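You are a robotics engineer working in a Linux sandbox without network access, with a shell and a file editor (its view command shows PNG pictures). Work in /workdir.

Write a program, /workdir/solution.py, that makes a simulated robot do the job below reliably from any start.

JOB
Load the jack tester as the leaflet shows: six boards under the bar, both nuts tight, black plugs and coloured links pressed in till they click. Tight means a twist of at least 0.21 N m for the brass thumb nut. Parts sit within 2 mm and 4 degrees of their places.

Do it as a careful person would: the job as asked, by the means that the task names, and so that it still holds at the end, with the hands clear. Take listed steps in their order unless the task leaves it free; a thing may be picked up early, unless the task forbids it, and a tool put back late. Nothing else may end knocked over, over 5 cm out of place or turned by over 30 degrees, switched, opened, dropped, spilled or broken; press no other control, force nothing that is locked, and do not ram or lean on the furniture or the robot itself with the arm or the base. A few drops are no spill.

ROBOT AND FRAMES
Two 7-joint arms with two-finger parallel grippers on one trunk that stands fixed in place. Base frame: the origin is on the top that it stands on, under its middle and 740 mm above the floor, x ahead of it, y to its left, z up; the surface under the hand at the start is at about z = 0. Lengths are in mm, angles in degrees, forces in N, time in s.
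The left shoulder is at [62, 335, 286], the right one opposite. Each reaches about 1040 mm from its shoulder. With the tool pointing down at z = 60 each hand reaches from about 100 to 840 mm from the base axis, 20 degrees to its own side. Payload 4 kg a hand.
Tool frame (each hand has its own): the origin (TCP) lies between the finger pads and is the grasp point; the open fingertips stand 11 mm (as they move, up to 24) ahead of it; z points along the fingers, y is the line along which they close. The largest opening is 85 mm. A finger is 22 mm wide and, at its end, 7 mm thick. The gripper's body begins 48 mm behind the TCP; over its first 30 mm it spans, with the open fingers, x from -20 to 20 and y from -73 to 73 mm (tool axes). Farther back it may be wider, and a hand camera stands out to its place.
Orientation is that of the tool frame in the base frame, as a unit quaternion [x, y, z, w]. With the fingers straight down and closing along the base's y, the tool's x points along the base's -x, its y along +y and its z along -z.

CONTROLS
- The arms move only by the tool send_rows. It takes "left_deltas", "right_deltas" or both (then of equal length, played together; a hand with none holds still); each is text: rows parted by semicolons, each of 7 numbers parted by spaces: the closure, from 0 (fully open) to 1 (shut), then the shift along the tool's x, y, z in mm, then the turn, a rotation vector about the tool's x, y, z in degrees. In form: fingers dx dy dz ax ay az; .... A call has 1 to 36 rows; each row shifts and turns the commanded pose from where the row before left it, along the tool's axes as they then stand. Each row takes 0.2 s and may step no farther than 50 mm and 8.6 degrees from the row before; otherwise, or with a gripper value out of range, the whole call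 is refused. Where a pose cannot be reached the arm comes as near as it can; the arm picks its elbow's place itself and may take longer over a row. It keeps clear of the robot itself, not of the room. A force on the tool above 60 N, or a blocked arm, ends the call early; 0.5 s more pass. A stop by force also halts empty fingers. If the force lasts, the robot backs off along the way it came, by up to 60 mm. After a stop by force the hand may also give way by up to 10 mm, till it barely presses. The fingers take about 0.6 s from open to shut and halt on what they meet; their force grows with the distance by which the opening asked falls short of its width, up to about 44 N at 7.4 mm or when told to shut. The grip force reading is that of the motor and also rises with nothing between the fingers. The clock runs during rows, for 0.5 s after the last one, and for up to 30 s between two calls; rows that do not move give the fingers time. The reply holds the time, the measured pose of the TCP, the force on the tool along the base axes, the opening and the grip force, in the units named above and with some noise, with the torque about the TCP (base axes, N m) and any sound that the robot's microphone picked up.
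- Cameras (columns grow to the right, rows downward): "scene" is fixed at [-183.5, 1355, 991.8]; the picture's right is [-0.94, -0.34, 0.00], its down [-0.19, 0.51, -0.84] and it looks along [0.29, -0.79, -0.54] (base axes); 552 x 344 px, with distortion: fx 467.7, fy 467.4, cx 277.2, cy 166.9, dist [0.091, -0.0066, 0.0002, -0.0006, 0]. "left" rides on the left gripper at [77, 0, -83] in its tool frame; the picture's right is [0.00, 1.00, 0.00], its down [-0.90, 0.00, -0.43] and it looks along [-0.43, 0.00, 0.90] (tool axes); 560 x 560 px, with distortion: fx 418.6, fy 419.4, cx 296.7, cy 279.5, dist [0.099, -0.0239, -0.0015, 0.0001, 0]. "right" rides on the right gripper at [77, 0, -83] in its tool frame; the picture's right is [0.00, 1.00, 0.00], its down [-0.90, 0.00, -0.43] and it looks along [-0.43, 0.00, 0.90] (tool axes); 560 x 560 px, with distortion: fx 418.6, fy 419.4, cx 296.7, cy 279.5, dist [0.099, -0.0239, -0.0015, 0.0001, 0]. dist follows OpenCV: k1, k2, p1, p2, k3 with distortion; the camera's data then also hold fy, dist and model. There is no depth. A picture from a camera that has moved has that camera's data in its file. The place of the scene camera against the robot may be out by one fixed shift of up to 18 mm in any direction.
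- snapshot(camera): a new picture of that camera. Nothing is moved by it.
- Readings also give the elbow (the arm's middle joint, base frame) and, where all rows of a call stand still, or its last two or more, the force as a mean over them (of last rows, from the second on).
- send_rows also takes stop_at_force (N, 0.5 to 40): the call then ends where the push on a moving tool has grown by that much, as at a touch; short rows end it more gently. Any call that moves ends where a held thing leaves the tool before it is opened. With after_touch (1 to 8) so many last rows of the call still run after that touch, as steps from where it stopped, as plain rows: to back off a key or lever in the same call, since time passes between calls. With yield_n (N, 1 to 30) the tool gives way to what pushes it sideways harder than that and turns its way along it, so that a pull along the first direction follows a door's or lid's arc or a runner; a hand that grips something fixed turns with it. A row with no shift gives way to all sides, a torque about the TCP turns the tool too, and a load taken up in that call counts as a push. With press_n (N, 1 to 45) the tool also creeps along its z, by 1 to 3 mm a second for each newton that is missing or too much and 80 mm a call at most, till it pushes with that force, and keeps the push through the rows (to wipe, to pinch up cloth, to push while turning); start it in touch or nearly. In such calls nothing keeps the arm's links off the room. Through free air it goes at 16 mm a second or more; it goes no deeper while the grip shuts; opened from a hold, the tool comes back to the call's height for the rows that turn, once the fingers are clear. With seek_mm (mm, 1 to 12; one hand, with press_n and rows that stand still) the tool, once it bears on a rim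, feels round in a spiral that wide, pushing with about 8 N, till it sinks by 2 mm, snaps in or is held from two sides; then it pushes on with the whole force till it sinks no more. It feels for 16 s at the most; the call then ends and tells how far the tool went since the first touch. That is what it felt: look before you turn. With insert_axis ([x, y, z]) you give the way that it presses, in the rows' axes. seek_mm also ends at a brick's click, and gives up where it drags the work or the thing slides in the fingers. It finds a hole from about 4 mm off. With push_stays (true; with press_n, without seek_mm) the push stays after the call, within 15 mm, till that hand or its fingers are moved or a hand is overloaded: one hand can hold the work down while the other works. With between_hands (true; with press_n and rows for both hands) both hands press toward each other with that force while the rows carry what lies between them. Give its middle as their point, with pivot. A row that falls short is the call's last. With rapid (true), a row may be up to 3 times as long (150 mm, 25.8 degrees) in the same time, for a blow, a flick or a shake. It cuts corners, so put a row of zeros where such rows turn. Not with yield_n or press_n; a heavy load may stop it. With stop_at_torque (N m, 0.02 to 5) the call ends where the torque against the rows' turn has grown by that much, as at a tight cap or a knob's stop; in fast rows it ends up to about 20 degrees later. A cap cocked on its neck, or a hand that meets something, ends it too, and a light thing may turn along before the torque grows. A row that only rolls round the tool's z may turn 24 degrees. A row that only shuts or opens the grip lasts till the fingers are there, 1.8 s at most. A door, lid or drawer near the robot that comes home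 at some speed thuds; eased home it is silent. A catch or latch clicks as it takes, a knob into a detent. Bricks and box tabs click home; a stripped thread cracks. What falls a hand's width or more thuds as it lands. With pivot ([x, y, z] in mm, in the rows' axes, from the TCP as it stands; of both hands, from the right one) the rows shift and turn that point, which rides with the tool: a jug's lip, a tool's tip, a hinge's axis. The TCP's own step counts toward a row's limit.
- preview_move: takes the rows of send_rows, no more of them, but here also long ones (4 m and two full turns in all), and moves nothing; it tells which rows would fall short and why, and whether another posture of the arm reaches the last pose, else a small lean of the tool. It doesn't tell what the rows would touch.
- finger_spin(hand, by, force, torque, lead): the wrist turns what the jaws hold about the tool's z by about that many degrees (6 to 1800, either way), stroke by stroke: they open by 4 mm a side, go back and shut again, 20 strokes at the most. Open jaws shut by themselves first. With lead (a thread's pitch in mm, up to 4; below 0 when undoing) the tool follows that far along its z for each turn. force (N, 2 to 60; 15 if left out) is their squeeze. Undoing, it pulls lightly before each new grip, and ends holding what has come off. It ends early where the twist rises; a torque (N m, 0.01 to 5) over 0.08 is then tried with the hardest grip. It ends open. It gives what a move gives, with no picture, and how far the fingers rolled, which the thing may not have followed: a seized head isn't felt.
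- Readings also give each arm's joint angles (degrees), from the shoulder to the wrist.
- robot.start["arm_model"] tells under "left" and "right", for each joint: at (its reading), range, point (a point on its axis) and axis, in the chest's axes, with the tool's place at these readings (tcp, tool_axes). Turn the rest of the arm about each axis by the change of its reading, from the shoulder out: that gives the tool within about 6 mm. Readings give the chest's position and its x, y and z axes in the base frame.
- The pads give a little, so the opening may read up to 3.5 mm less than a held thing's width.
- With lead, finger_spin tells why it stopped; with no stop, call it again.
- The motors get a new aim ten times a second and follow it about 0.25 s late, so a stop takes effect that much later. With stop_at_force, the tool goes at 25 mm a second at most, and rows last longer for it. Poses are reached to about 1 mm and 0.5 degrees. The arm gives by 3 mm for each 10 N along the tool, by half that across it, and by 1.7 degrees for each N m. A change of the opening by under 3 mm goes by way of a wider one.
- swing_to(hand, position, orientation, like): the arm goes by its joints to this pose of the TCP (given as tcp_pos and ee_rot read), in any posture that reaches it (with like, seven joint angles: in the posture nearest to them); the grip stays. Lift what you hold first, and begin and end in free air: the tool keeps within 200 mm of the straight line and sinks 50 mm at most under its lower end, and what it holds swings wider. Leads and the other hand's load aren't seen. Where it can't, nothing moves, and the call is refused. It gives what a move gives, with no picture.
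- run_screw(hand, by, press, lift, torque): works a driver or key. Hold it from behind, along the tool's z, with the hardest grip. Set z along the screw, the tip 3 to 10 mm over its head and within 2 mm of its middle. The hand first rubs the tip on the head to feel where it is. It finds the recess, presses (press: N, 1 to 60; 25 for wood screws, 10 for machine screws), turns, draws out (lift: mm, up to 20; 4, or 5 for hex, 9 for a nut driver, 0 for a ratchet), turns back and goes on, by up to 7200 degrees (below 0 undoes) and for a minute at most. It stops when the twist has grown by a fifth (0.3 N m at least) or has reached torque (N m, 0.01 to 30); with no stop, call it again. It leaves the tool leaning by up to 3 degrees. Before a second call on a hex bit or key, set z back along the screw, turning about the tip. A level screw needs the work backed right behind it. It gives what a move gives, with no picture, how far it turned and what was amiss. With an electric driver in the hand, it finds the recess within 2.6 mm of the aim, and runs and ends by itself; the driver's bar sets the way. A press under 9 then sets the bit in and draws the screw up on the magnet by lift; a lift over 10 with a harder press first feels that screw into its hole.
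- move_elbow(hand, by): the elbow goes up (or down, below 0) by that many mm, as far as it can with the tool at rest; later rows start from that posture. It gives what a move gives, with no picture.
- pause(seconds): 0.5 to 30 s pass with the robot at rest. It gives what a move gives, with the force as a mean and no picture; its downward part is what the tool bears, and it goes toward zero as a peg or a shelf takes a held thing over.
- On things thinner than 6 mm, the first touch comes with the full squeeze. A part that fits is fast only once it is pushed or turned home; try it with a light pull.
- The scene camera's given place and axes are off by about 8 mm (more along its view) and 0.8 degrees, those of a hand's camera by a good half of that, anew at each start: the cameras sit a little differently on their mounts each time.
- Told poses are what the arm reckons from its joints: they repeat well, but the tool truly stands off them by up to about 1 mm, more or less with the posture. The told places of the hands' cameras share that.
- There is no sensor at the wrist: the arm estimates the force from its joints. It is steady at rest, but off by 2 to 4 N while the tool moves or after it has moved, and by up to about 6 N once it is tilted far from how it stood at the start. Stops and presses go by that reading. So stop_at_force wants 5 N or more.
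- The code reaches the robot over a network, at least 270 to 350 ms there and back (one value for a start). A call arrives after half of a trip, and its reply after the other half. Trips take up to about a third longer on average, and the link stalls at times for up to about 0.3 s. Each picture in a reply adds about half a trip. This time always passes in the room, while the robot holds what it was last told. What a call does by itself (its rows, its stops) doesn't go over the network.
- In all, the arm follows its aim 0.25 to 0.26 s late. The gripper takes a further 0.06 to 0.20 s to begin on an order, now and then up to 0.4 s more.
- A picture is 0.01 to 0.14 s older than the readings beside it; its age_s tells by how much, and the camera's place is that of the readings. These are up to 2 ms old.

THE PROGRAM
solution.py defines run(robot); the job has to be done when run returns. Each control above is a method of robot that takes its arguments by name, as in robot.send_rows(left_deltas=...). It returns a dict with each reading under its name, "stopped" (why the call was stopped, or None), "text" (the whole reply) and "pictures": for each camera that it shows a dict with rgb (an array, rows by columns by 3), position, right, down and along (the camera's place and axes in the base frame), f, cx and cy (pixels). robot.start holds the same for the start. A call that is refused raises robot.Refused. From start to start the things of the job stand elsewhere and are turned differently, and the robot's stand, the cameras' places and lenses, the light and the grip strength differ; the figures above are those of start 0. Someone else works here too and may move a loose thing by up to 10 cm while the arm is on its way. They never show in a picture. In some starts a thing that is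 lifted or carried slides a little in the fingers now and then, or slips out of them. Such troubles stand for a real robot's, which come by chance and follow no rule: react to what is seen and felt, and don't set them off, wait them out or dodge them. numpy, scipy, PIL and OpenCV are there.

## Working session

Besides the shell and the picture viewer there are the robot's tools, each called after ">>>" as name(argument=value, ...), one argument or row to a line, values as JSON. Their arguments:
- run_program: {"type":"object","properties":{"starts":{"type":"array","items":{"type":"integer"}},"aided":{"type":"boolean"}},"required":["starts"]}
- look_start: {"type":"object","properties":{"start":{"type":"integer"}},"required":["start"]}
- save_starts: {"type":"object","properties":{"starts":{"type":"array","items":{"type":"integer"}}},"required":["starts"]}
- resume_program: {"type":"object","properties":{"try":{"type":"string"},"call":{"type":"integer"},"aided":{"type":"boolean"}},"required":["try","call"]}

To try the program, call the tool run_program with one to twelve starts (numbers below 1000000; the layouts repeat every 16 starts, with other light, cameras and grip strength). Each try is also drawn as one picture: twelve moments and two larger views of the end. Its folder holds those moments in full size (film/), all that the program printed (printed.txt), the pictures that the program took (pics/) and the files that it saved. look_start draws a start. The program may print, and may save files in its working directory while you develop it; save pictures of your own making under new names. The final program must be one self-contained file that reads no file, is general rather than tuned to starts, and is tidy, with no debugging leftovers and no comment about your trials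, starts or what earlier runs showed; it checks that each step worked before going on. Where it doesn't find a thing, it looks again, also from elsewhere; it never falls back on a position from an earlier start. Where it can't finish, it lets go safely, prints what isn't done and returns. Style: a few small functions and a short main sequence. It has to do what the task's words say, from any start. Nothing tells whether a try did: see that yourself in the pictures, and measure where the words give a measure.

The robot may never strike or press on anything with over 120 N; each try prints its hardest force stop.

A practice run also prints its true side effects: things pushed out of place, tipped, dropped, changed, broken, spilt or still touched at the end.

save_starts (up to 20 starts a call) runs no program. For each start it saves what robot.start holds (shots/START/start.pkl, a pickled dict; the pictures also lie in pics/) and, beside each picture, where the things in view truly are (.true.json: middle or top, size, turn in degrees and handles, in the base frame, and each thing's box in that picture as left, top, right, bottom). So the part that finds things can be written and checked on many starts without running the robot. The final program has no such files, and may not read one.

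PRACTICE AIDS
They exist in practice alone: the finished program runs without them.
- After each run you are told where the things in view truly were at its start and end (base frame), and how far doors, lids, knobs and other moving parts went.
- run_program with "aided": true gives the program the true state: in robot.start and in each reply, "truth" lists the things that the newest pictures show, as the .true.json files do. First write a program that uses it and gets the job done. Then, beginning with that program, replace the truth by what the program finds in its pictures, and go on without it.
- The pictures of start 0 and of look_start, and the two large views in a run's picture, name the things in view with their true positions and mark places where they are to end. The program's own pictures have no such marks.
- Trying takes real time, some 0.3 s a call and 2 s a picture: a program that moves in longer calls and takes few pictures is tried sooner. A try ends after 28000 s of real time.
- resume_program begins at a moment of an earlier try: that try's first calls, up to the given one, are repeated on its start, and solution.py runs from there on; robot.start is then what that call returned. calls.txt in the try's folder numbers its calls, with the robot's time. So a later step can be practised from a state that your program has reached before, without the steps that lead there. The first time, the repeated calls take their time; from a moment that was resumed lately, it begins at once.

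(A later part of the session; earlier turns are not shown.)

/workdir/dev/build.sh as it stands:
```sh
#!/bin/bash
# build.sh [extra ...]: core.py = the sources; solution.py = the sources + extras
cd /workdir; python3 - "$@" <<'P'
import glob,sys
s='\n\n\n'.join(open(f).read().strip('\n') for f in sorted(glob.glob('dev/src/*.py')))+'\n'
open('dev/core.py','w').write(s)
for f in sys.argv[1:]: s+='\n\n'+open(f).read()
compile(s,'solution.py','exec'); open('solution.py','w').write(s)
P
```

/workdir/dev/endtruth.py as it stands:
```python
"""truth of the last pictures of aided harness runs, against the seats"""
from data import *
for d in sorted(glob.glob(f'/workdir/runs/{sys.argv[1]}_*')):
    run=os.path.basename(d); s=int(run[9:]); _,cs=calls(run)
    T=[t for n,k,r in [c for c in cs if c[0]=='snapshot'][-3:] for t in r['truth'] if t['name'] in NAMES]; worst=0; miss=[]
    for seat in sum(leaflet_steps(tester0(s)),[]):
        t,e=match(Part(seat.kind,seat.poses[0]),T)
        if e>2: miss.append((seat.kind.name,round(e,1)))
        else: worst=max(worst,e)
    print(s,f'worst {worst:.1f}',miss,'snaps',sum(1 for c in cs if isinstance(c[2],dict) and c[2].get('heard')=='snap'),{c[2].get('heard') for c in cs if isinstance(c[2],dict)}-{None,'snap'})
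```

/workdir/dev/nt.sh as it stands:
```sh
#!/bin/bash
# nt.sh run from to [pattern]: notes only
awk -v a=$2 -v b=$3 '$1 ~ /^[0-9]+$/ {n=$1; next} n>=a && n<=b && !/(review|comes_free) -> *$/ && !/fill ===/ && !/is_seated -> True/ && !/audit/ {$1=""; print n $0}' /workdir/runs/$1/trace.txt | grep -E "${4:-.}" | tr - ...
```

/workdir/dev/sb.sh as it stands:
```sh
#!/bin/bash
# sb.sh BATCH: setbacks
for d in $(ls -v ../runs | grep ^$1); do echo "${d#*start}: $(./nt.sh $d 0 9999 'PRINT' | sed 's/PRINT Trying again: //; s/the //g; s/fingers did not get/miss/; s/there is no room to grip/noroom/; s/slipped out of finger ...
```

>>> run_program(
  starts=[214,215,216,217,222,223,224,225,227,229,235,237],
  aided=true,
)

```text
start 214: the program ran to its end; ended at 3119 s after 1219 calls; force stops 0; side effects: none; picture: runs/040_start214/film.png
truly, at the start (base frame, mm): jack board middle [386.0, 369.0, 9.0], turned -6.0 degrees; jack board middle [303.0, 253.0, 15.0], turned -47.0 degrees; jack board middle [295.0, 356.0, 9.0], turned 29.0 degrees; jack board middle [86.0, 205.0, 9.0], turned 25.0 degrees; jack board middle [480.0, 223.0, 9.0], turned 153.0 degrees; jack board middle [473.0, 294.0, 9.0], turned 141.0 degrees; clamp bar middle [455.0, -5.0, 21.0], turned -90.0 degrees; brass thumb nut middle [205.0, -119.0, 8.0], turned -37.0 degrees; brass thumb nut middle [175.0, -316.0, 8.0], turned 176.0 degrees; black test plug middle [186.0, -399.0, 7.0], turned 96.0 degrees; black test plug middle [238.0, -190.0, 7.0], turned 91.0 degrees; black test plug middle [160.0, 68.0, 7.0], turned -111.0 degrees; black test plug middle [156.0, -269.0, 7.0], turned -110.0 degrees; black test plug middle [362.0, -336.0, 7.0], turned 96.0 degrees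; black test plug middle [399.0, -134.0, 7.0], turned 167.0 degrees; red link plug middle [441.0, -246.0, 7.0], turned -150.0 degrees
truly, at the end (base frame, mm): jack board middle [289.0, 95.0, 45.0], turned -90.0 degrees; jack board middle [289.0, 15.0, 45.0], turned -90.0 degrees; jack board middle [289.0, -25.0, 45.0], turned -90.0 degrees; jack board middle [289.0, -65.0, 45.0], turned -90.0 degrees; jack board middle [289.0, 55.0, 45.0], turned -90.0 degrees; jack board middle [289.0, -105.0, 45.0], turned -90.0 degrees; clamp bar middle [297.0, -6.0, 50.0], turned -90.0 degrees; brass thumb nut middle [297.0, -147.0, 62.0], turned 58.0 degrees; brass thumb nut middle [297.0, 137.0, 62.0], turned -162.0 degrees; black test plug middle [297.0, 95.0, 62.0], turned -178.0 degrees; black test plug middle [298.0, -105.0, 62.0], turned 88.0 degrees; black test plug middle [297.0, 55.0, 63.0], turned -79.0 degrees; black test plug middle [297.0, 15.0, 62.0], turned -114.0 degrees; black test plug middle [297.0, -65.0, 62.0], turned 179.0 degrees; black test plug middle [297.0, -25.0, 62.0], turned 100.0 degrees; red link plug middle [360.0, 85.0, 43.0], turned 90.0 degrees
The tester is loaded.
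real 2902 s, cpu 154 s

start 215: the program ran to its end; ended at 4140 s after 1592 calls; force stops 0; side effects: none; picture: runs/040_start215/film.png
truly, at the start (base frame, mm): jack board middle [376.0, 328.0, 13.0], turned -174.0 degrees; jack board middle [137.0, 103.0, 9.0], turned 173.0 degrees; jack board middle [152.0, 257.0, 9.0], turned 75.0 degrees; jack board middle [478.0, 269.0, 9.0], turned -160.0 degrees; jack board middle [408.0, 146.0, 9.0], turned -171.0 degrees; jack board middle [272.0, 203.0, 15.0], turned -143.0 degrees; clamp bar middle [455.0, -5.0, 21.0], turned -90.0 degrees; brass thumb nut middle [210.0, -202.0, 11.0], turned 175.0 degrees; black test plug middle [496.0, -71.0, 7.0], turned 148.0 degrees; black test plug middle [131.0, -99.0, 7.0], turned -97.0 degrees; black test plug middle [500.0, -298.0, 7.0], turned -50.0 degrees; black test plug middle [383.0, -185.0, 7.0], turned -117.0 degrees; black test plug middle [161.0, 30.0, 7.0], turned -109.0 degrees; yellow link plug middle [491.0, -206.0, 20.0], turned -59.0 degrees; blue link plug middle [404.0, -341.0, 16.0], turned 59.0 degrees; black push rivet middle [370.0, -397.0, 12.0], turned -90.0 degrees
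truly, at the end (base frame, mm): jack board middle [289.0, -25.0, 45.0], turned -90.0 degrees; jack board middle [289.0, -65.0, 45.0], turned -90.0 degrees; jack board middle [289.0, -105.0, 45.0], turned -90.0 degrees; jack board middle [289.0, 96.0, 45.0], turned -90.0 degrees; jack board middle [289.0, 55.0, 45.0], turned -90.0 degrees; jack board middle [289.0, 15.0, 45.0], turned -90.0 degrees; clamp bar middle [297.0, -4.0, 50.0], turned -90.0 degrees; brass thumb nut middle [297.0, 137.0, 62.0], turned -87.0 degrees; brass thumb nut middle [297.0, -147.0, 62.0], turned 152.0 degrees; black test plug middle [297.0, -25.0, 62.0], turned 79.0 degrees; black test plug middle [297.0, -105.0, 62.0], turned -97.0 degrees; black test plug middle [297.0, 55.0, 62.0], turned -149.0 degrees; black test plug middle [297.0, -65.0, 62.0], turned 173.0 degrees; black test plug middle [297.0, 16.0, 62.0], turned -150.0 degrees; black test plug middle [297.0, 96.0, 62.0], turned -144.0 degrees; red link plug middle [266.0, -356.0, 20.0], turned 117.0 degrees
Not done, because there were too many setbacks: yellow link, red link
real 3681 s, cpu 492 s

start 216: the program ran to its end; ended at 3665 s after 1473 calls; force stops 0; side effects: none; picture: runs/040_start216/film.png
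truly, at the start (base frame, mm): jack board middle [211.0, -21.0, 9.0], turned 61.0 degrees; jack board middle [327.0, 144.0, 15.0], turned 179.0 degrees; jack board middle [242.0, 229.0, 13.0], turned 55.0 degrees; jack board middle [475.0, 151.0, 9.0], turned 24.0 degrees; clamp bar middle [455.0, -105.0, 21.0], turned -90.0 degrees; brass thumb nut middle [434.0, -411.0, 8.0], turned 61.0 degrees; brass thumb nut middle [202.0, -407.0, 8.0], turned 166.0 degrees; black test plug middle [215.0, -183.0, 7.0], turned -88.0 degrees; black test plug middle [161.0, -356.0, 7.0], turned -117.0 degrees; black test plug middle [517.0, -391.0, 7.0], turned 3.0 degrees; black test plug middle [277.0, -290.0, 6.0], turned 103.0 degrees; black test plug middle [348.0, -440.0, 7.0], turned 69.0 degrees; black test plug middle [279.0, -457.0, 7.0], turned -107.0 degrees; red link plug middle [444.0, -307.0, 7.0], turned -42.0 degrees; yellow link plug middle [210.0, -489.0, 20.0], turned 34.0 degrees; blue link plug middle [499.0, -177.0, 20.0], turned 122.0 degrees
truly, at the end (base frame, mm): jack board middle [289.0, -45.0, 45.0], turned -90.0 degrees; jack board middle [289.0, -4.0, 45.0], turned -90.0 degrees; jack board middle [289.0, -165.0, 45.0], turned -90.0 degrees; jack board middle [289.0, -85.0, 45.0], turned -90.0 degrees; jack board middle [289.0, -125.0, 45.0], turned -90.0 degrees; jack board middle [289.0, -205.0, 45.0], turned -90.0 degrees; clamp bar middle [297.0, -105.0, 50.0], turned -90.0 degrees; brass thumb nut middle [297.0, 37.0, 62.0], turned 125.0 degrees; brass thumb nut middle [297.0, -247.0, 62.0], turned 73.0 degrees; black test plug middle [297.0, -205.0, 62.0], turned -53.0 degrees; black test plug middle [297.0, -45.0, 62.0], turned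 127.0 degrees; black test plug middle [297.0, -4.0, 62.0], turned 123.0 degrees; black test plug middle [297.0, -125.0, 62.0], turned 39.0 degrees; black test plug middle [297.0, -85.0, 62.0], turned -114.0 degrees; black test plug middle [297.0, -165.0, 63.0], turned -141.0 degrees; red link plug middle [360.0, -15.0, 43.0], turned 90.0 degrees
The tester is loaded.
real 3248 s, cpu 211 s

start 217: the program ran to its end; ended at 2126 s after 878 calls; force stops 0; side effects: none; picture: runs/040_start217/film.png
truly, at the start (base frame, mm): jack board middle [292.0, 206.0, 15.0], turned 66.0 degrees; jack board middle [190.0, 293.0, 9.0], turned -65.0 degrees; jack board middle [165.0, -90.0, 9.0], turned 100.0 degrees; jack board middle [100.0, 37.0, 9.0], turned 57.0 degrees; jack board middle [116.0, 167.0, 9.0], turned -179.0 degrees; jack board middle [386.0, 223.0, 14.0], turned -150.0 degrees; clamp bar middle [463.0, 110.0, 15.0], turned 94.0 degrees; brass thumb nut middle [195.0, -143.0, 8.0], turned -85.0 degrees; brass thumb nut middle [456.0, -195.0, 13.0], turned -107.0 degrees; black test plug middle [376.0, -286.0, 18.0], turned 107.0 degrees; black test plug middle [108.0, -450.0, 7.0], turned -79.0 degrees; black test plug middle [540.0, -365.0, 7.0], turned -11.0 degrees; black test plug middle [584.0, -398.0, 7.0], turned 10.0 degrees; black test plug middle [75.0, -226.0, 7.0], turned -83.0 degrees; black test plug middle [479.0, -426.0, 7.0], turned 82.0 degrees; red link plug middle [151.0, -231.0, 20.0], turned -55.0 degrees
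truly, at the end (base frame, mm): jack board middle [316.0, 131.0, 15.0], turned 28.0 degrees; jack board middle [289.0, -125.0, 45.0], turned -91.0 degrees; jack board middle [289.0, -84.0, 45.0], turned -90.0 degrees; jack board middle [289.0, -165.0, 45.0], turned -90.0 degrees; jack board middle [289.0, -4.0, 45.0], turned -90.0 degrees; jack board middle [289.0, -44.0, 45.0], turned -90.0 degrees; clamp bar middle [463.0, 110.0, 15.0], turned 94.0 degrees; brass thumb nut middle [195.0, -143.0, 8.0], turned -85.0 degrees; brass thumb nut middle [456.0, -195.0, 13.0], turned -107.0 degrees; black test plug middle [376.0, -286.0, 18.0], turned 107.0 degrees; black test plug middle [108.0, -450.0, 7.0], turned -79.0 degrees; black test plug middle [540.0, -365.0, 7.0], turned -11.0 degrees; black test plug middle [584.0, -398.0, 7.0], turned 10.0 degrees; black test plug middle [75.0, -226.0, 7.0], turned -83.0 degrees; black test plug middle [479.0, -426.0, 7.0], turned 82.0 degrees; red link plug middle [151.0, -231.0, 20.0], turned -55.0 degrees
Not done, because there were too many setbacks: board, bar, nut, nut, plug, plug, plug, plug, plug, plug, blue link, yellow link, red link
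real 2125 s, cpu 392 s

start 222: the program ran to its end; ended at 2871 s after 1047 calls; force stops 0; side effects: none; picture: runs/040_start222/film.png
truly, at the start (base frame, mm): jack board middle [172.0, 901.0, 9.0], turned 77.0 degrees; jack board middle [126.0, 660.0, 9.0], turned -70.0 degrees; jack board middle [438.0, 887.0, 9.0], turned -175.0 degrees; jack board middle [140.0, 725.0, 9.0], turned 116.0 degrees; jack board middle [464.0, 735.0, 9.0], turned 0.0 degrees; jack board middle [295.0, 750.0, 15.0], turned -14.0 degrees; clamp bar middle [455.0, 495.0, 21.0], turned -90.0 degrees; brass thumb nut middle [209.0, 219.0, 11.0], turned -16.0 degrees; brass thumb nut middle [267.0, 159.0, 8.0], turned -113.0 degrees; black test plug middle [164.0, 559.0, 7.0], turned 84.0 degrees; black test plug middle [63.0, 223.0, 7.0], turned -38.0 degrees; black test plug middle [462.0, 251.0, 7.0], turned -62.0 degrees; black test plug middle [382.0, 318.0, 7.0], turned 97.0 degrees; black test plug middle [443.0, 122.0, 7.0], turned -63.0 degrees; black test plug middle [320.0, 197.0, 25.0], turned -100.0 degrees; yellow link plug middle [128.0, 251.0, 20.0], turned -103.0 degrees
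truly, at the end (base frame, mm): jack board middle [289.0, 435.0, 45.0], turned -90.0 degrees; jack board middle [289.0, 476.0, 45.0], turned -90.0 degrees; jack board middle [289.0, 395.0, 45.0], turned -90.0 degrees; jack board middle [289.0, 515.0, 45.0], turned -90.0 degrees; jack board middle [289.0, 595.0, 45.0], turned -90.0 degrees; jack board middle [289.0, 555.0, 45.0], turned -90.0 degrees; clamp bar middle [297.0, 495.0, 50.0], turned -90.0 degrees; brass thumb nut middle [297.0, 353.0, 62.0], turned -107.0 degrees; brass thumb nut middle [297.0, 637.0, 62.0], turned -12.0 degrees; black test plug middle [297.0, 515.0, 62.0], turned 70.0 degrees; black test plug middle [297.0, 395.0, 62.0], turned 118.0 degrees; black test plug middle [297.0, 555.0, 62.0], turned -145.0 degrees; black test plug middle [297.0, 435.0, 62.0], turned -115.0 degrees; black test plug middle [297.0, 475.0, 62.0], turned -131.0 degrees; black test plug middle [297.0, 595.0, 62.0], turned -38.0 degrees; red link plug middle [360.0, 585.0, 43.0], turned -90.0 degrees
The tester is loaded.
real 2785 s, cpu 139 s

start 223: the program ran to its end; ended at 2539 s after 993 calls; force stops 0; side effects: none; picture: runs/040_start223/film.png
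truly, at the start (base frame, mm): jack board middle [164.0, 431.0, 9.0], turned -41.0 degrees; jack board middle [286.0, 291.0, 15.0], turned 17.0 degrees; jack board middle [377.0, 295.0, 15.0], turned 15.0 degrees; jack board middle [284.0, 358.0, 15.0], turned 26.0 degrees; jack board middle [456.0, 319.0, 9.0], turned 30.0 degrees; clamp bar middle [455.0, 95.0, 21.0], turned -90.0 degrees; brass thumb nut middle [431.0, -198.0, 11.0], turned -82.0 degrees; brass thumb nut middle [241.0, -250.0, 8.0], turned -117.0 degrees; black test plug middle [443.0, -100.0, 7.0], turned -109.0 degrees; black test plug middle [122.0, -253.0, 7.0], turned 97.0 degrees; black test plug middle [124.0, 12.0, 7.0], turned -77.0 degrees; black test plug middle [199.0, -171.0, 7.0], turned -16.0 degrees; black test plug middle [190.0, 20.0, 7.0], turned -5.0 degrees; red link plug middle [126.0, -172.0, 20.0], turned 150.0 degrees; yellow link plug middle [384.0, -255.0, 20.0], turned -81.0 degrees; blue link plug middle [147.0, 75.0, 20.0], turned 67.0 degrees
truly, at the end (base frame, mm): jack board middle [289.0, -5.0, 45.0], turned -90.0 degrees; jack board middle [289.0, 115.0, 45.0], turned -90.0 degrees; jack board middle [289.0, 35.0, 45.0], turned -90.0 degrees; jack board middle [289.0, 155.0, 45.0], turned -90.0 degrees; jack board middle [289.0, 75.0, 45.0], turned -90.0 degrees; jack board middle [289.0, 195.0, 45.0], turned -90.0 degrees; clamp bar middle [298.0, 96.0, 50.0], turned -90.0 degrees; brass thumb nut middle [297.0, -47.0, 62.0], turned -76.0 degrees; brass thumb nut middle [297.0, 237.0, 62.0], turned -88.0 degrees; black test plug middle [297.0, 35.0, 62.0], turned -73.0 degrees; black test plug middle [297.0, 155.0, 63.0], turned -156.0 degrees; black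 test plug middle [297.0, 75.0, 62.0], turned 177.0 degrees; black test plug middle [297.0, 115.0, 62.0], turned 112.0 degrees; black test plug middle [297.0, -5.0, 62.0], turned -90.0 degrees; black test plug middle [297.0, 195.0, 62.0], turned -138.0 degrees; red link plug middle [360.0, 185.0, 43.0], turned -90.0 degrees
The tester is loaded.
real 2336 s, cpu 120 s

start 224: the program ran to its end; ended at 3046 s after 1159 calls; force stops 0; side effects: none; picture: runs/040_start224/film.png
truly, at the start (base frame, mm): jack board middle [371.0, 186.0, 15.0], turned -15.0 degrees; jack board middle [272.0, 264.0, 15.0], turned -79.0 degrees; jack board middle [217.0, 321.0, 14.0], turned -106.0 degrees; jack board middle [171.0, -56.0, 9.0], turned -70.0 degrees; jack board middle [409.0, 327.0, 13.0], turned -152.0 degrees; jack board middle [280.0, 386.0, 9.0], turned 135.0 degrees; clamp bar middle [486.0, -60.0, 8.0], turned -87.0 degrees; brass thumb nut middle [487.0, -295.0, 8.0], turned 119.0 degrees; brass thumb nut middle [206.0, -204.0, 14.0], turned 72.0 degrees; black test plug middle [90.0, -46.0, 7.0], turned -71.0 degrees; black test plug middle [91.0, -166.0, 7.0], turned 153.0 degrees; black test plug middle [445.0, -303.0, 6.0], turned 90.0 degrees; black test plug middle [480.0, -245.0, 7.0], turned -110.0 degrees; black test plug middle [218.0, -107.0, 7.0], turned 100.0 degrees; black test plug middle [412.0, -54.0, 7.0], turned 167.0 degrees; blue link plug middle [406.0, -141.0, 20.0], turned 110.0 degrees
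truly, at the end (base frame, mm): jack board middle [289.0, -25.0, 45.0], turned -90.0 degrees; jack board middle [289.0, 95.0, 45.0], turned -90.0 degrees; jack board middle [289.0, -65.0, 45.0], turned -90.0 degrees; jack board middle [289.0, 55.0, 45.0], turned -90.0 degrees; jack board middle [289.0, 15.0, 45.0], turned -90.0 degrees; jack board middle [289.0, -105.0, 45.0], turned -90.0 degrees; clamp bar middle [297.0, -5.0, 50.0], turned 90.0 degrees; brass thumb nut middle [297.0, 137.0, 62.0], turned 150.0 degrees; brass thumb nut middle [297.0, -147.0, 62.0], turned -176.0 degrees; black test plug middle [297.0, 15.0, 62.0], turned 101.0 degrees; black test plug middle [297.0, 55.0, 62.0], turned 47.0 degrees; black test plug middle [297.0, -25.0, 62.0], turned 40.0 degrees; black test plug middle [297.0, 95.0, 62.0], turned 143.0 degrees; black test plug middle [297.0, -65.0, 62.0], turned -161.0 degrees; black test plug middle [298.0, -105.0, 62.0], turned 158.0 degrees; red link plug middle [360.0, 85.0, 43.0], turned 90.0 degrees
The tester is loaded.
real 2738 s, cpu 208 s

start 225: the program ran to its end; ended at 1903 s after 810 calls; force stops 0; side effects: none; picture: runs/040_start225/film.png
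truly, at the start (base frame, mm): jack board middle [473.0, 268.0, 9.0], turned -154.0 degrees; jack board middle [258.0, 270.0, 15.0], turned 169.0 degrees; jack board middle [431.0, 386.0, 9.0], turned 109.0 degrees; jack board middle [172.0, 105.0, 9.0], turned 166.0 degrees; jack board middle [71.0, 153.0, 9.0], turned -20.0 degrees; jack board middle [479.0, 200.0, 9.0], turned 3.0 degrees; clamp bar middle [455.0, -5.0, 21.0], turned -90.0 degrees; brass thumb nut middle [168.0, -131.0, 8.0], turned 55.0 degrees; brass thumb nut middle [183.0, -330.0, 8.0], turned 147.0 degrees; black test plug middle [494.0, -79.0, 8.0], turned -93.0 degrees; black test plug middle [152.0, -6.0, 7.0], turned -111.0 degrees; black test plug middle [449.0, -277.0, 6.0], turned 1.0 degrees; black test plug middle [480.0, -239.0, 7.0], turned -73.0 degrees; black test plug middle [439.0, -192.0, 7.0], turned -122.0 degrees; yellow link plug middle [234.0, -345.0, 20.0], turned 73.0 degrees; blue link plug middle [123.0, -186.0, 20.0], turned -82.0 degrees
truly, at the end (base frame, mm): jack board middle [289.0, 15.0, 45.0], turned -91.0 degrees; jack board middle [433.0, 60.0, 13.0], turned -17.0 degrees; jack board middle [289.0, 55.0, 45.0], turned -89.0 degrees; jack board middle [289.0, 95.0, 45.0], turned -90.0 degrees; clamp bar middle [455.0, -5.0, 21.0], turned -90.0 degrees; brass thumb nut middle [168.0, -131.0, 8.0], turned 55.0 degrees; brass thumb nut middle [183.0, -330.0, 8.0], turned 147.0 degrees; black test plug middle [152.0, -6.0, 7.0], turned -111.0 degrees; black test plug middle [449.0, -277.0, 6.0], turned 1.0 degrees; black test plug middle [480.0, -239.0, 7.0], turned -73.0 degrees; black test plug middle [439.0, -192.0, 7.0], turned -122.0 degrees;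 red link plug middle [100.0, -253.0, 20.0], turned -134.0 degrees; yellow link plug middle [234.0, -345.0, 20.0], turned 73.0 degrees; blue link plug middle [123.0, -186.0, 20.0], turned -82.0 degrees; steel axle middle [260.0, -523.0, 22.0], turned -90.0 degrees; steel axle middle [260.0, -481.0, 22.0], turned -90.0 degrees
Not done, because no loose board is in sight: board, bar, nut, nut, plug, plug, plug, plug, plug, plug, blue link, yellow link, red link
real 1897 s, cpu 320 s

start 227: the program ran to its end; ended at 2618 s after 998 calls; force stops 0; side effects: none; picture: runs/040_start227/film.png
truly, at the start (base frame, mm): jack board middle [367.0, 367.0, 9.0], turned 149.0 degrees; jack board middle [442.0, 347.0, 9.0], turned -3.0 degrees; jack board middle [282.0, 254.0, 15.0], turned 23.0 degrees; jack board middle [358.0, 237.0, 15.0], turned 136.0 degrees; jack board middle [444.0, 197.0, 9.0], turned -53.0 degrees; clamp bar middle [455.0, -5.0, 21.0], turned -90.0 degrees; brass thumb nut middle [427.0, -336.0, 8.0], turned -110.0 degrees; brass thumb nut middle [459.0, -260.0, 8.0], turned 142.0 degrees; black test plug middle [511.0, -201.0, 7.0], turned -138.0 degrees; black test plug middle [127.0, -52.0, 7.0], turned 147.0 degrees; black test plug middle [134.0, -266.0, 7.0], turned 41.0 degrees; black test plug middle [368.0, -187.0, 14.0], turned -65.0 degrees; black test plug middle [202.0, -103.0, 7.0], turned -32.0 degrees; red link plug middle [75.0, -109.0, 20.0], turned -22.0 degrees; yellow link plug middle [201.0, 69.0, 20.0], turned 156.0 degrees; blue link plug middle [408.0, -65.0, 20.0], turned 7.0 degrees
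truly, at the end (base frame, mm): jack board middle [289.0, -25.0, 45.0], turned -90.0 degrees; jack board middle [289.0, 95.0, 45.0], turned -90.0 degrees; jack board middle [289.0, -65.0, 45.0], turned -90.0 degrees; jack board middle [289.0, -105.0, 45.0], turned -90.0 degrees; jack board middle [289.0, 15.0, 45.0], turned -90.0 degrees; jack board middle [289.0, 55.0, 45.0], turned -90.0 degrees; clamp bar middle [297.0, -5.0, 50.0], turned -90.0 degrees; brass thumb nut middle [297.0, -147.0, 62.0], turned -119.0 degrees; brass thumb nut middle [297.0, 137.0, 62.0], turned -173.0 degrees; black test plug middle [297.0, -65.0, 62.0], turned 31.0 degrees; black test plug middle [297.0, 95.0, 62.0], turned -132.0 degrees; black test plug middle [297.0, 15.0, 62.0], turned 65.0 degrees; black test plug middle [297.0, -105.0, 62.0], turned -175.0 degrees; black test plug middle [297.0, 55.0, 62.0], turned -153.0 degrees; black test plug middle [297.0, -25.0, 62.0], turned 129.0 degrees; red link plug middle [360.0, 85.0, 43.0], turned 90.0 degrees
The tester is loaded.
real 2445 s, cpu 155 s

start 229: the program ran to its end; ended at 2675 s after 1007 calls; force stops 0; side effects: none; picture: runs/040_start229/film.png
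truly, at the start (base frame, mm): jack board middle [380.0, 382.0, 9.0], turned 58.0 degrees; jack board middle [313.0, 182.0, 14.0], turned 9.0 degrees; jack board middle [364.0, 252.0, 15.0], turned -56.0 degrees; jack board middle [169.0, 397.0, 9.0], turned 2.0 degrees; jack board middle [476.0, 258.0, 9.0], turned 117.0 degrees; jack board middle [61.0, 182.0, 9.0], turned -141.0 degrees; clamp bar middle [455.0, -5.0, 21.0], turned -90.0 degrees; brass thumb nut middle [411.0, 53.0, 8.0], turned 94.0 degrees; brass thumb nut middle [435.0, -299.0, 8.0], turned -115.0 degrees; black test plug middle [161.0, -164.0, 7.0], turned 113.0 degrees; black test plug middle [491.0, -255.0, 7.0], turned 167.0 degrees; black test plug middle [125.0, -100.0, 7.0], turned 44.0 degrees; black test plug middle [225.0, -156.0, 7.0], turned 178.0 degrees; black test plug middle [72.0, -189.0, 7.0], turned -101.0 degrees; black test plug middle [330.0, -336.0, 7.0], turned 98.0 degrees; red link plug middle [198.0, -81.0, 20.0], turned 98.0 degrees
truly, at the end (base frame, mm): jack board middle [289.0, -24.0, 45.0], turned -90.0 degrees; jack board middle [289.0, 55.0, 45.0], turned -90.0 degrees; jack board middle [289.0, 95.0, 45.0], turned -91.0 degrees; jack board middle [289.0, -105.0, 45.0], turned -91.0 degrees; jack board middle [289.0, 15.0, 45.0], turned -90.0 degrees; jack board middle [289.0, -65.0, 45.0], turned -90.0 degrees; clamp bar middle [297.0, -4.0, 50.0], turned -90.0 degrees; brass thumb nut middle [297.0, 137.0, 62.0], turned 84.0 degrees; brass thumb nut middle [297.0, -147.0, 62.0], turned -106.0 degrees; black test plug middle [297.0, -65.0, 62.0], turned -71.0 degrees; black test plug middle [297.0, -25.0, 62.0], turned -141.0 degrees; black test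 plug middle [297.0, 95.0, 62.0], turned 170.0 degrees; black test plug middle [297.0, 15.0, 62.0], turned 3.0 degrees; black test plug middle [297.0, 55.0, 62.0], turned -113.0 degrees; black test plug middle [297.0, -105.0, 62.0], turned -96.0 degrees; red link plug middle [360.0, 85.0, 43.0], turned 90.0 degrees
The tester is loaded.
real 2370 s, cpu 126 s

start 235: the program ran to its end; ended at 2754 s after 1074 calls; force stops 0; side effects: none; picture: runs/040_start235/film.png
truly, at the start (base frame, mm): jack board middle [401.0, 620.0, 14.0], turned -72.0 degrees; jack board middle [329.0, 486.0, 14.0], turned -92.0 degrees; jack board middle [325.0, 697.0, 9.0], turned 152.0 degrees; jack board middle [182.0, 363.0, 9.0], turned 140.0 degrees; jack board middle [90.0, 646.0, 9.0], turned -130.0 degrees; clamp bar middle [485.0, 133.0, 7.0], turned -89.0 degrees; brass thumb nut middle [442.0, -60.0, 8.0], turned -80.0 degrees; brass thumb nut middle [175.0, -16.0, 8.0], turned -135.0 degrees; black test plug middle [225.0, 189.0, 7.0], turned -159.0 degrees; black test plug middle [260.0, -3.0, 25.0], turned 80.0 degrees; black test plug middle [278.0, 115.0, 7.0], turned 112.0 degrees; black test plug middle [104.0, 13.0, 7.0], turned 15.0 degrees; black test plug middle [442.0, 126.0, 6.0], turned 51.0 degrees; black test plug middle [414.0, 258.0, 8.0], turned 56.0 degrees; red link plug middle [194.0, 61.0, 7.0], turned 108.0 degrees; yellow link plug middle [155.0, 191.0, 20.0], turned -140.0 degrees
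truly, at the end (base frame, mm): jack board middle [289.0, 355.0, 45.0], turned -90.0 degrees; jack board middle [289.0, 275.0, 45.0], turned -90.0 degrees; jack board middle [289.0, 395.0, 45.0], turned -90.0 degrees; jack board middle [289.0, 235.0, 45.0], turned -90.0 degrees; jack board middle [289.0, 315.0, 45.0], turned -90.0 degrees; jack board middle [289.0, 195.0, 45.0], turned -90.0 degrees; clamp bar middle [297.0, 295.0, 50.0], turned -90.0 degrees; brass thumb nut middle [297.0, 153.0, 62.0], turned -79.0 degrees; brass thumb nut middle [297.0, 437.0, 62.0], turned -57.0 degrees; black test plug middle [297.0, 235.0, 62.0], turned 173.0 degrees; black test plug middle [297.0, 395.0, 62.0], turned 124.0 degrees; black test plug middle [297.0, 275.0, 62.0], turned 88.0 degrees; black test plug middle [297.0, 355.0, 62.0], turned -156.0 degrees; black test plug middle [297.0, 315.0, 62.0], turned 113.0 degrees; black test plug middle [297.0, 195.0, 62.0], turned 120.0 degrees; red link plug middle [360.0, 385.0, 43.0], turned -90.0 degrees
The tester is loaded.
real 2471 s, cpu 151 s

start 237: the program ran to its end; ended at 2222 s after 934 calls; force stops 0; side effects: none; picture: runs/040_start237/film.png
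truly, at the start (base frame, mm): jack board middle [84.0, 667.0, 9.0], turned -149.0 degrees; jack board middle [361.0, 680.0, 15.0], turned -113.0 degrees; jack board middle [222.0, 547.0, 9.0], turned 179.0 degrees; jack board middle [326.0, 814.0, 9.0], turned -117.0 degrees; jack board middle [263.0, 724.0, 14.0], turned 50.0 degrees; jack board middle [416.0, 786.0, 9.0], turned -34.0 degrees; clamp bar middle [455.0, 395.0, 21.0], turned -90.0 degrees; brass thumb nut middle [280.0, 215.0, 14.0], turned -180.0 degrees; brass thumb nut middle [191.0, 120.0, 8.0], turned -56.0 degrees; black test plug middle [509.0, 72.0, 7.0], turned 75.0 degrees; black test plug middle [373.0, 213.0, 14.0], turned 69.0 degrees; black test plug middle [616.0, 194.0, 7.0], turned -167.0 degrees; black test plug middle [565.0, 127.0, 7.0], turned -18.0 degrees; red link plug middle [362.0, 50.0, 20.0], turned -116.0 degrees; yellow link plug middle [404.0, 253.0, 20.0], turned -116.0 degrees; blue link plug middle [194.0, 187.0, 20.0], turned -93.0 degrees
truly, at the end (base frame, mm): jack board middle [289.0, 455.0, 45.0], turned -90.0 degrees; jack board middle [289.0, 335.0, 45.0], turned -90.0 degrees; jack board middle [289.0, 415.0, 45.0], turned -90.0 degrees; jack board middle [289.0, 375.0, 45.0], turned -91.0 degrees; jack board middle [289.0, 495.0, 45.0], turned -90.0 degrees; clamp bar middle [455.0, 395.0, 21.0], turned -90.0 degrees; brass thumb nut middle [176.0, 293.0, 14.0], turned -155.0 degrees; brass thumb nut middle [191.0, 120.0, 8.0], turned -56.0 degrees; black test plug middle [509.0, 72.0, 7.0], turned 75.0 degrees; black test plug middle [494.0, 174.0, 6.0], turned -33.0 degrees; black test plug middle [111.0, 166.0, 7.0], turned -44.0 degrees;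 black test plug middle [230.0, 18.0, 18.0], turned 25.0 degrees; black test plug middle [565.0, 127.0, 7.0], turned -18.0 degrees; yellow link plug middle [404.0, 253.0, 20.0], turned -116.0 degrees; blue link plug middle [194.0, 187.0, 20.0], turned -93.0 degrees; blue drive gear middle [270.0, -465.0, 31.0], turned -90.0 degrees
Not done, because no loose board is in sight: board, bar, nut, nut, plug, plug, plug, plug, plug, plug, blue link, yellow link, red link
real 2138 s, cpu 369 s
```

```bash
cd /workdir/dev; ./build.sh; cmp ../solution.py ../keep/solution_039.py; ./sb.sh 040; python3 endtruth.py 040; grep -c INJECT ../runs/040*/trace.txt | cut -d: -f2 | tr '\n' ' '
```

```text
214:  | 109 miss board. | 129 board SLIP. | 235 no board gone. | 301 bar SLIP. | 366 nut SLIP. | 377 no nut gone. | 637 plug SLIP.++ | 1170 red link SLIP. | 1213  loaded.
215:  | 80 board SLIP. | 271 bar SLIP. | 420 nut SLIP. | 432 no nut gone. | 594 plug SLIP. | 622 miss plug. | 718 plug SLIP. | 770 miss plug. | 824 plug SLIP. | 955 miss plug. | 977 noroom plug. | 1109 blue link SLIP. | 1191 yellow link SLIP. | 1198 noroom yellow link.++++++++++++++++++++ | 1587 PRINT Not done, because there were too many setbacks: yellow link, red link
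216:  | 57 board SLIP.++ | 291 bar SLIP. | 323 nut SLIP.+ | 582 plug SLIP.+ | 654 no place to look from. | 843 plug SLIP. | 854 no plug gone. | 945 plug SLIP.+ | 1092 blue link SLIP.+ | 1124 no blue link gone. | 1278 yellow link SLIP. | 1359 yellow link did not go in. | 1464  loaded.
217:  | 55 board SLIP. | 68 no board gone. | 161 board SLIP. | 265 noroom board.++++++++++ | 497 no board gone.++ | 551 noroom board.+++++++++++++ | 876 PRINT Not done, because there were too many setbacks: board, bar, nut, nut, plug, plug, plug, plug, plug, plug, blue link, yellow link, red link
222:  | 118 board SLIP.+ | 334 nut SLIP. | 649 no place to look from. | 755 miss plug. | 766 no plug gone. | 910 red link SLIP. | 924 no red link gone. | 937 miss red link.+ | 1037  loaded.
223:  | 296 nut SLIP.+ | 431 plug SLIP.+++ | 824 yellow link SLIP. | 839 no yellow link gone. | 913 red link SLIP. | 925 no red link gone. | 988  loaded.
224:  | 252 miss bar. | 269 bar SLIP. | 354 nut SLIP.+ | 503 no nut gone. | 679 plug SLIP. | 691 no plug gone. | 871 noroom plug. | 905 plug SLIP. | 1009 yellow link SLIP. | 1020 no yellow link gone. | 1151  loaded.
225:  | 56 board SLIP. | 220 miss board. | 234 no board gone. | 249 board SLIP. | 265 no board gone.++++++++++++++ | 808 PRINT Not done, because no loose board is in sight: board, bar, nut, nut, plug, plug, plug, plug, plug, plug, blue link, yellow link, red link
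227:  | 54 board SLIP. | 66 no board gone. | 141 board SLIP.+ | 326 bar SLIP. | 389 nut SLIP.+ | 689 plug SLIP.+ | 851 blue link SLIP. | 866 no blue link gone. | 949 red link SLIP. | 990  loaded.
229:  | 126 board SLIP.+ | 186 no board gone. | 374 nut SLIP. | 525 plug SLIP.+ | 927 red link SLIP. | 1002  loaded.
235:  | 290 bar SLIP. | 352 nut SLIP. | 672 plug SLIP. | 870 blue link SLIP. | 1069  loaded.
237:  | 63 board SLIP.+ | 193 no board gone. | 274 noroom board. | 282 no board gone.+ | 422 noroom board. | 434 no board gone.++++++++++++ | 929 PRINT Not done, because no loose board is in sight: board, bar, nut, nut, plug, plug, plug, plug, plug, plug, blue link, yellow link, red link
214 worst 1.1 [('blue link', 99), ('yellow link', 99)] snaps 9 {'thud'}
215 worst 1.1 [('plug', np.float64(40.0)), ('blue link', 99), ('yellow link', np.float64(120.1)), ('red link', np.float64(451.5))] snaps 7 {'thud'}
216 worst 1.1 [('blue link', 99), ('yellow link', 99)] snaps 9 {'thud'}
217 worst 1.1 [('board', np.float64(40.0)), ('bar', np.float64(273.9)), ('nut', np.float64(213.7)), ('nut', np.float64(155.2)), ('plug', np.float64(295.3)), ('plug', np.float64(257.5)), ('plug', np.float64(220.5)), ('plug', np.float64(184.8)), ('plug', np.float64(151.2)), ('plug', np.float64(121.6)), ('blue link', 99), ('yellow link', 99), ('red link', np.float64(301.4))] snaps 0 set()
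222 worst 1.1 [('blue link', 99), ('yellow link', 99)] snaps 9 {'thud'}
223 worst 1.4 [('blue link', 99), ('yellow link', 99)] snaps 9 {'thud'}
224 worst 1.1 [('blue link', 99), ('yellow link', 99)] snaps 9 set()
225 worst 1.1 [('board', np.float64(40.0)), ('bar', np.float64(160.6)), ('nut', np.float64(302.2)), ('nut', np.float64(140.6)), ('plug', np.float64(185.2)), ('plug', np.float64(166.8)), ('plug', np.float64(156.7)), ('plug', np.float64(156.4)), ('plug', np.float64(163.6)), ('plug', np.float64(135.0)), ('blue link', np.float64(254.9)), ('yellow link', np.float64(363.3)), ('red link', 99)] snaps 0 set()
227 worst 0.5 [('blue link', 99), ('yellow link', 99)] snaps 9 {'thud'}
229 worst 1.1 [('blue link', 99), ('yellow link', 99)] snaps 9 {'thud'}
235 worst 0.5 [('blue link', 99), ('yellow link', 99)] snaps 9 {'thud'}
237 worst 0.5 [('board', np.float64(40.0)), ('bar', np.float64(160.6)), ('nut', np.float64(276.5)), ('nut', np.float64(136.0)), ('plug', np.float64(380.8)), ('plug', np.float64(347.8)), ('plug', np.float64(315.7)), ('plug', np.float64(285.2)), ('plug', np.float64(257.4)), ('plug', np.float64(233.1)), ('blue link', np.float64(204.9)), ('yellow link', np.float64(150.4)), ('red link', np.float64(435.6))] snaps 0 set()
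7 7 12 2 4 8 5 2 10 5 3 2 
```

```bash
cd /workdir && cmp solution.py keep/solution_039.py; ls; ls dev dev/src keep; ls runs | tail -30; wc -l solution.py
```

```text
dev
keep
pics
runs
shots
solution.py
start0
view
dev:
__pycache__
ba0.py
base.py
both.sh
build.sh
cal.pkl
cal2.pkl
cl.sh
core.py
crop.py
data.py
ed.py
ends.py
endtruth.py
harness.py
hooks.py
kin.py
limit
lint.py
meas.py
mo.py
mont.py
nt.sh
pr.sh
sb.sh
src
t_a.py
t_cal.py
t_cal2.py
t_close.py
t_cmd.py
t_col.py
t_dim.py
t_fing.py
t_hard.py
t_ih.py
t_leaf.py
t_low.py
t_mast.py
t_ml.py
t_plan.py
t_r2.py
t_room.py
t_route.py
t_show.py
t_spot.py
t_up.py
t_vis.py
t_why.py
tr.sh
two.sh
x_drop.py
x_e.py
x_exp.py
x_log.py
x_phys.py
x_survey.py

dev/src:
10_geometry.py
20_models.py
30_arm.py
40_view.py
45_fit.py
50_parts.py
60_cell.py
65_look.py
70_plan.py
80_handle.py
90_job.py

keep:
solution_039.py
src_017
src_021
src_023
src_024
src_030
src_033
src_034
src_039
035_start187
035_start204
035_start205
036_start184
037_start187
038_start178
039_start206
039_start207
039_start208
039_start209
039_start210
039_start211
039_start212
039_start213
039_start218
039_start219
039_start220
039_start221
040_start214
040_start215
040_start216
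040_start217
040_start222
040_start223
040_start224
040_start225
040_start227
040_start229
040_start235
040_start237
2088 solution.py
```

```bash
cd /workdir && cat dev/nt.sh dev/crop.py dev/build.sh 2>/dev/null || (cat nt.sh crop.py build.sh)
```

```text
#!/bin/bash
# nt.sh run from to [pattern]: notes only
awk -v a=$2 -v b=$3 '$1 ~ /^[0-9]+$/ {n=$1; next} n>=a && n<=b && !/(review|comes_free) -> *$/ && !/fill ===/ && !/is_seated -> True/ && !/audit/ {$1=""; print n $0}' /workdir/runs/$1/trace.txt | grep -E "${4:-.}" | tr -s ' ' | cut -c1-${5:-150}
"""crop.py run x y z half [first last] [max]: crops round a place from a run's pictures -> view/a.jpg"""
import sys,glob,json,os,re,cv2,numpy as np
run=sys.argv[1]; P=np.array(list(map(float,sys.argv[2:5]))); half=float(sys.argv[5])
a,b=(int(sys.argv[6]),int(sys.argv[7])) if len(sys.argv)>7 else (0,10**6); mx=int(sys.argv[8]) if len(sys.argv)>8 else 18
far=float(os.environ.get('FAR',260)); S=int(os.environ.get('S',200))
ims=[]
snaps=[int(l.split()[0]) for l in open(f'/workdir/runs/{run}/calls.txt') if 'snapshot' in l]
fs=[f for f in sorted(glob.glob(f'/workdir/runs/{run}/pics/*.json'),key=lambda f:int(os.path.basename(f).split('_')[0])) if 'true' not in f][3:]
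print(len(fs),len(snaps))
for f,n in zip(fs,snaps):
    if not a<=n<=b or 'true' in f: continue
    c=json.load(open(f)); d=P-np.array(c['position']); z=d@np.array(c['along'])
    if z<30 or z>far: continue
    u=c['f']*(d@np.array(c['right']))/z+c['cx']; v=c['f']*(d@np.array(c['down']))/z+c['cy']
    if not(100<u<480 and 80<v<420): continue
    r=half*c['f']/z; M=np.array([[S/2/r,0,S/2-u*S/2/r],[0,S/2/r,S/2-v*S/2/r]])
    im=cv2.warpAffine(cv2.imread(f[:-5]+'.png'),M,(S,S),flags=cv2.INTER_CUBIC)
    im=np.uint8(255*(im/255.)**0.75)
    cv2.putText(im,f'c{n} '+os.path.basename(f)[:-5],(3,14),0,0.45,(0,255,255),1); ims.append(im)
print(len(ims))
if len(ims)>mx: ims=[ims[int(i)] for i in np.linspace(0,len(ims)-1,mx)]
cols=min(len(ims),1200//S)
while len(ims)%cols: ims.append(ims[0]*0)
cv2.imwrite('/workdir/view/a.jpg',np.vstack([np.hstack(ims[i:i+cols]) for i in range(0,len(ims),cols)]))
#!/bin/bash
# build.sh [extra ...]: core.py = the sources; solution.py = the sources + extras
cd /workdir; python3 - "$@" <<'P'
import glob,sys
s='\n\n\n'.join(open(f).read().strip('\n') for f in sorted(glob.glob('dev/src/*.py')))+'\n'
open('dev/core.py','w').write(s)
for f in sys.argv[1:]: s+='\n\n'+open(f).read()
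compile(s,'solution.py','exec'); open('solution.py','w').write(s)
P
```

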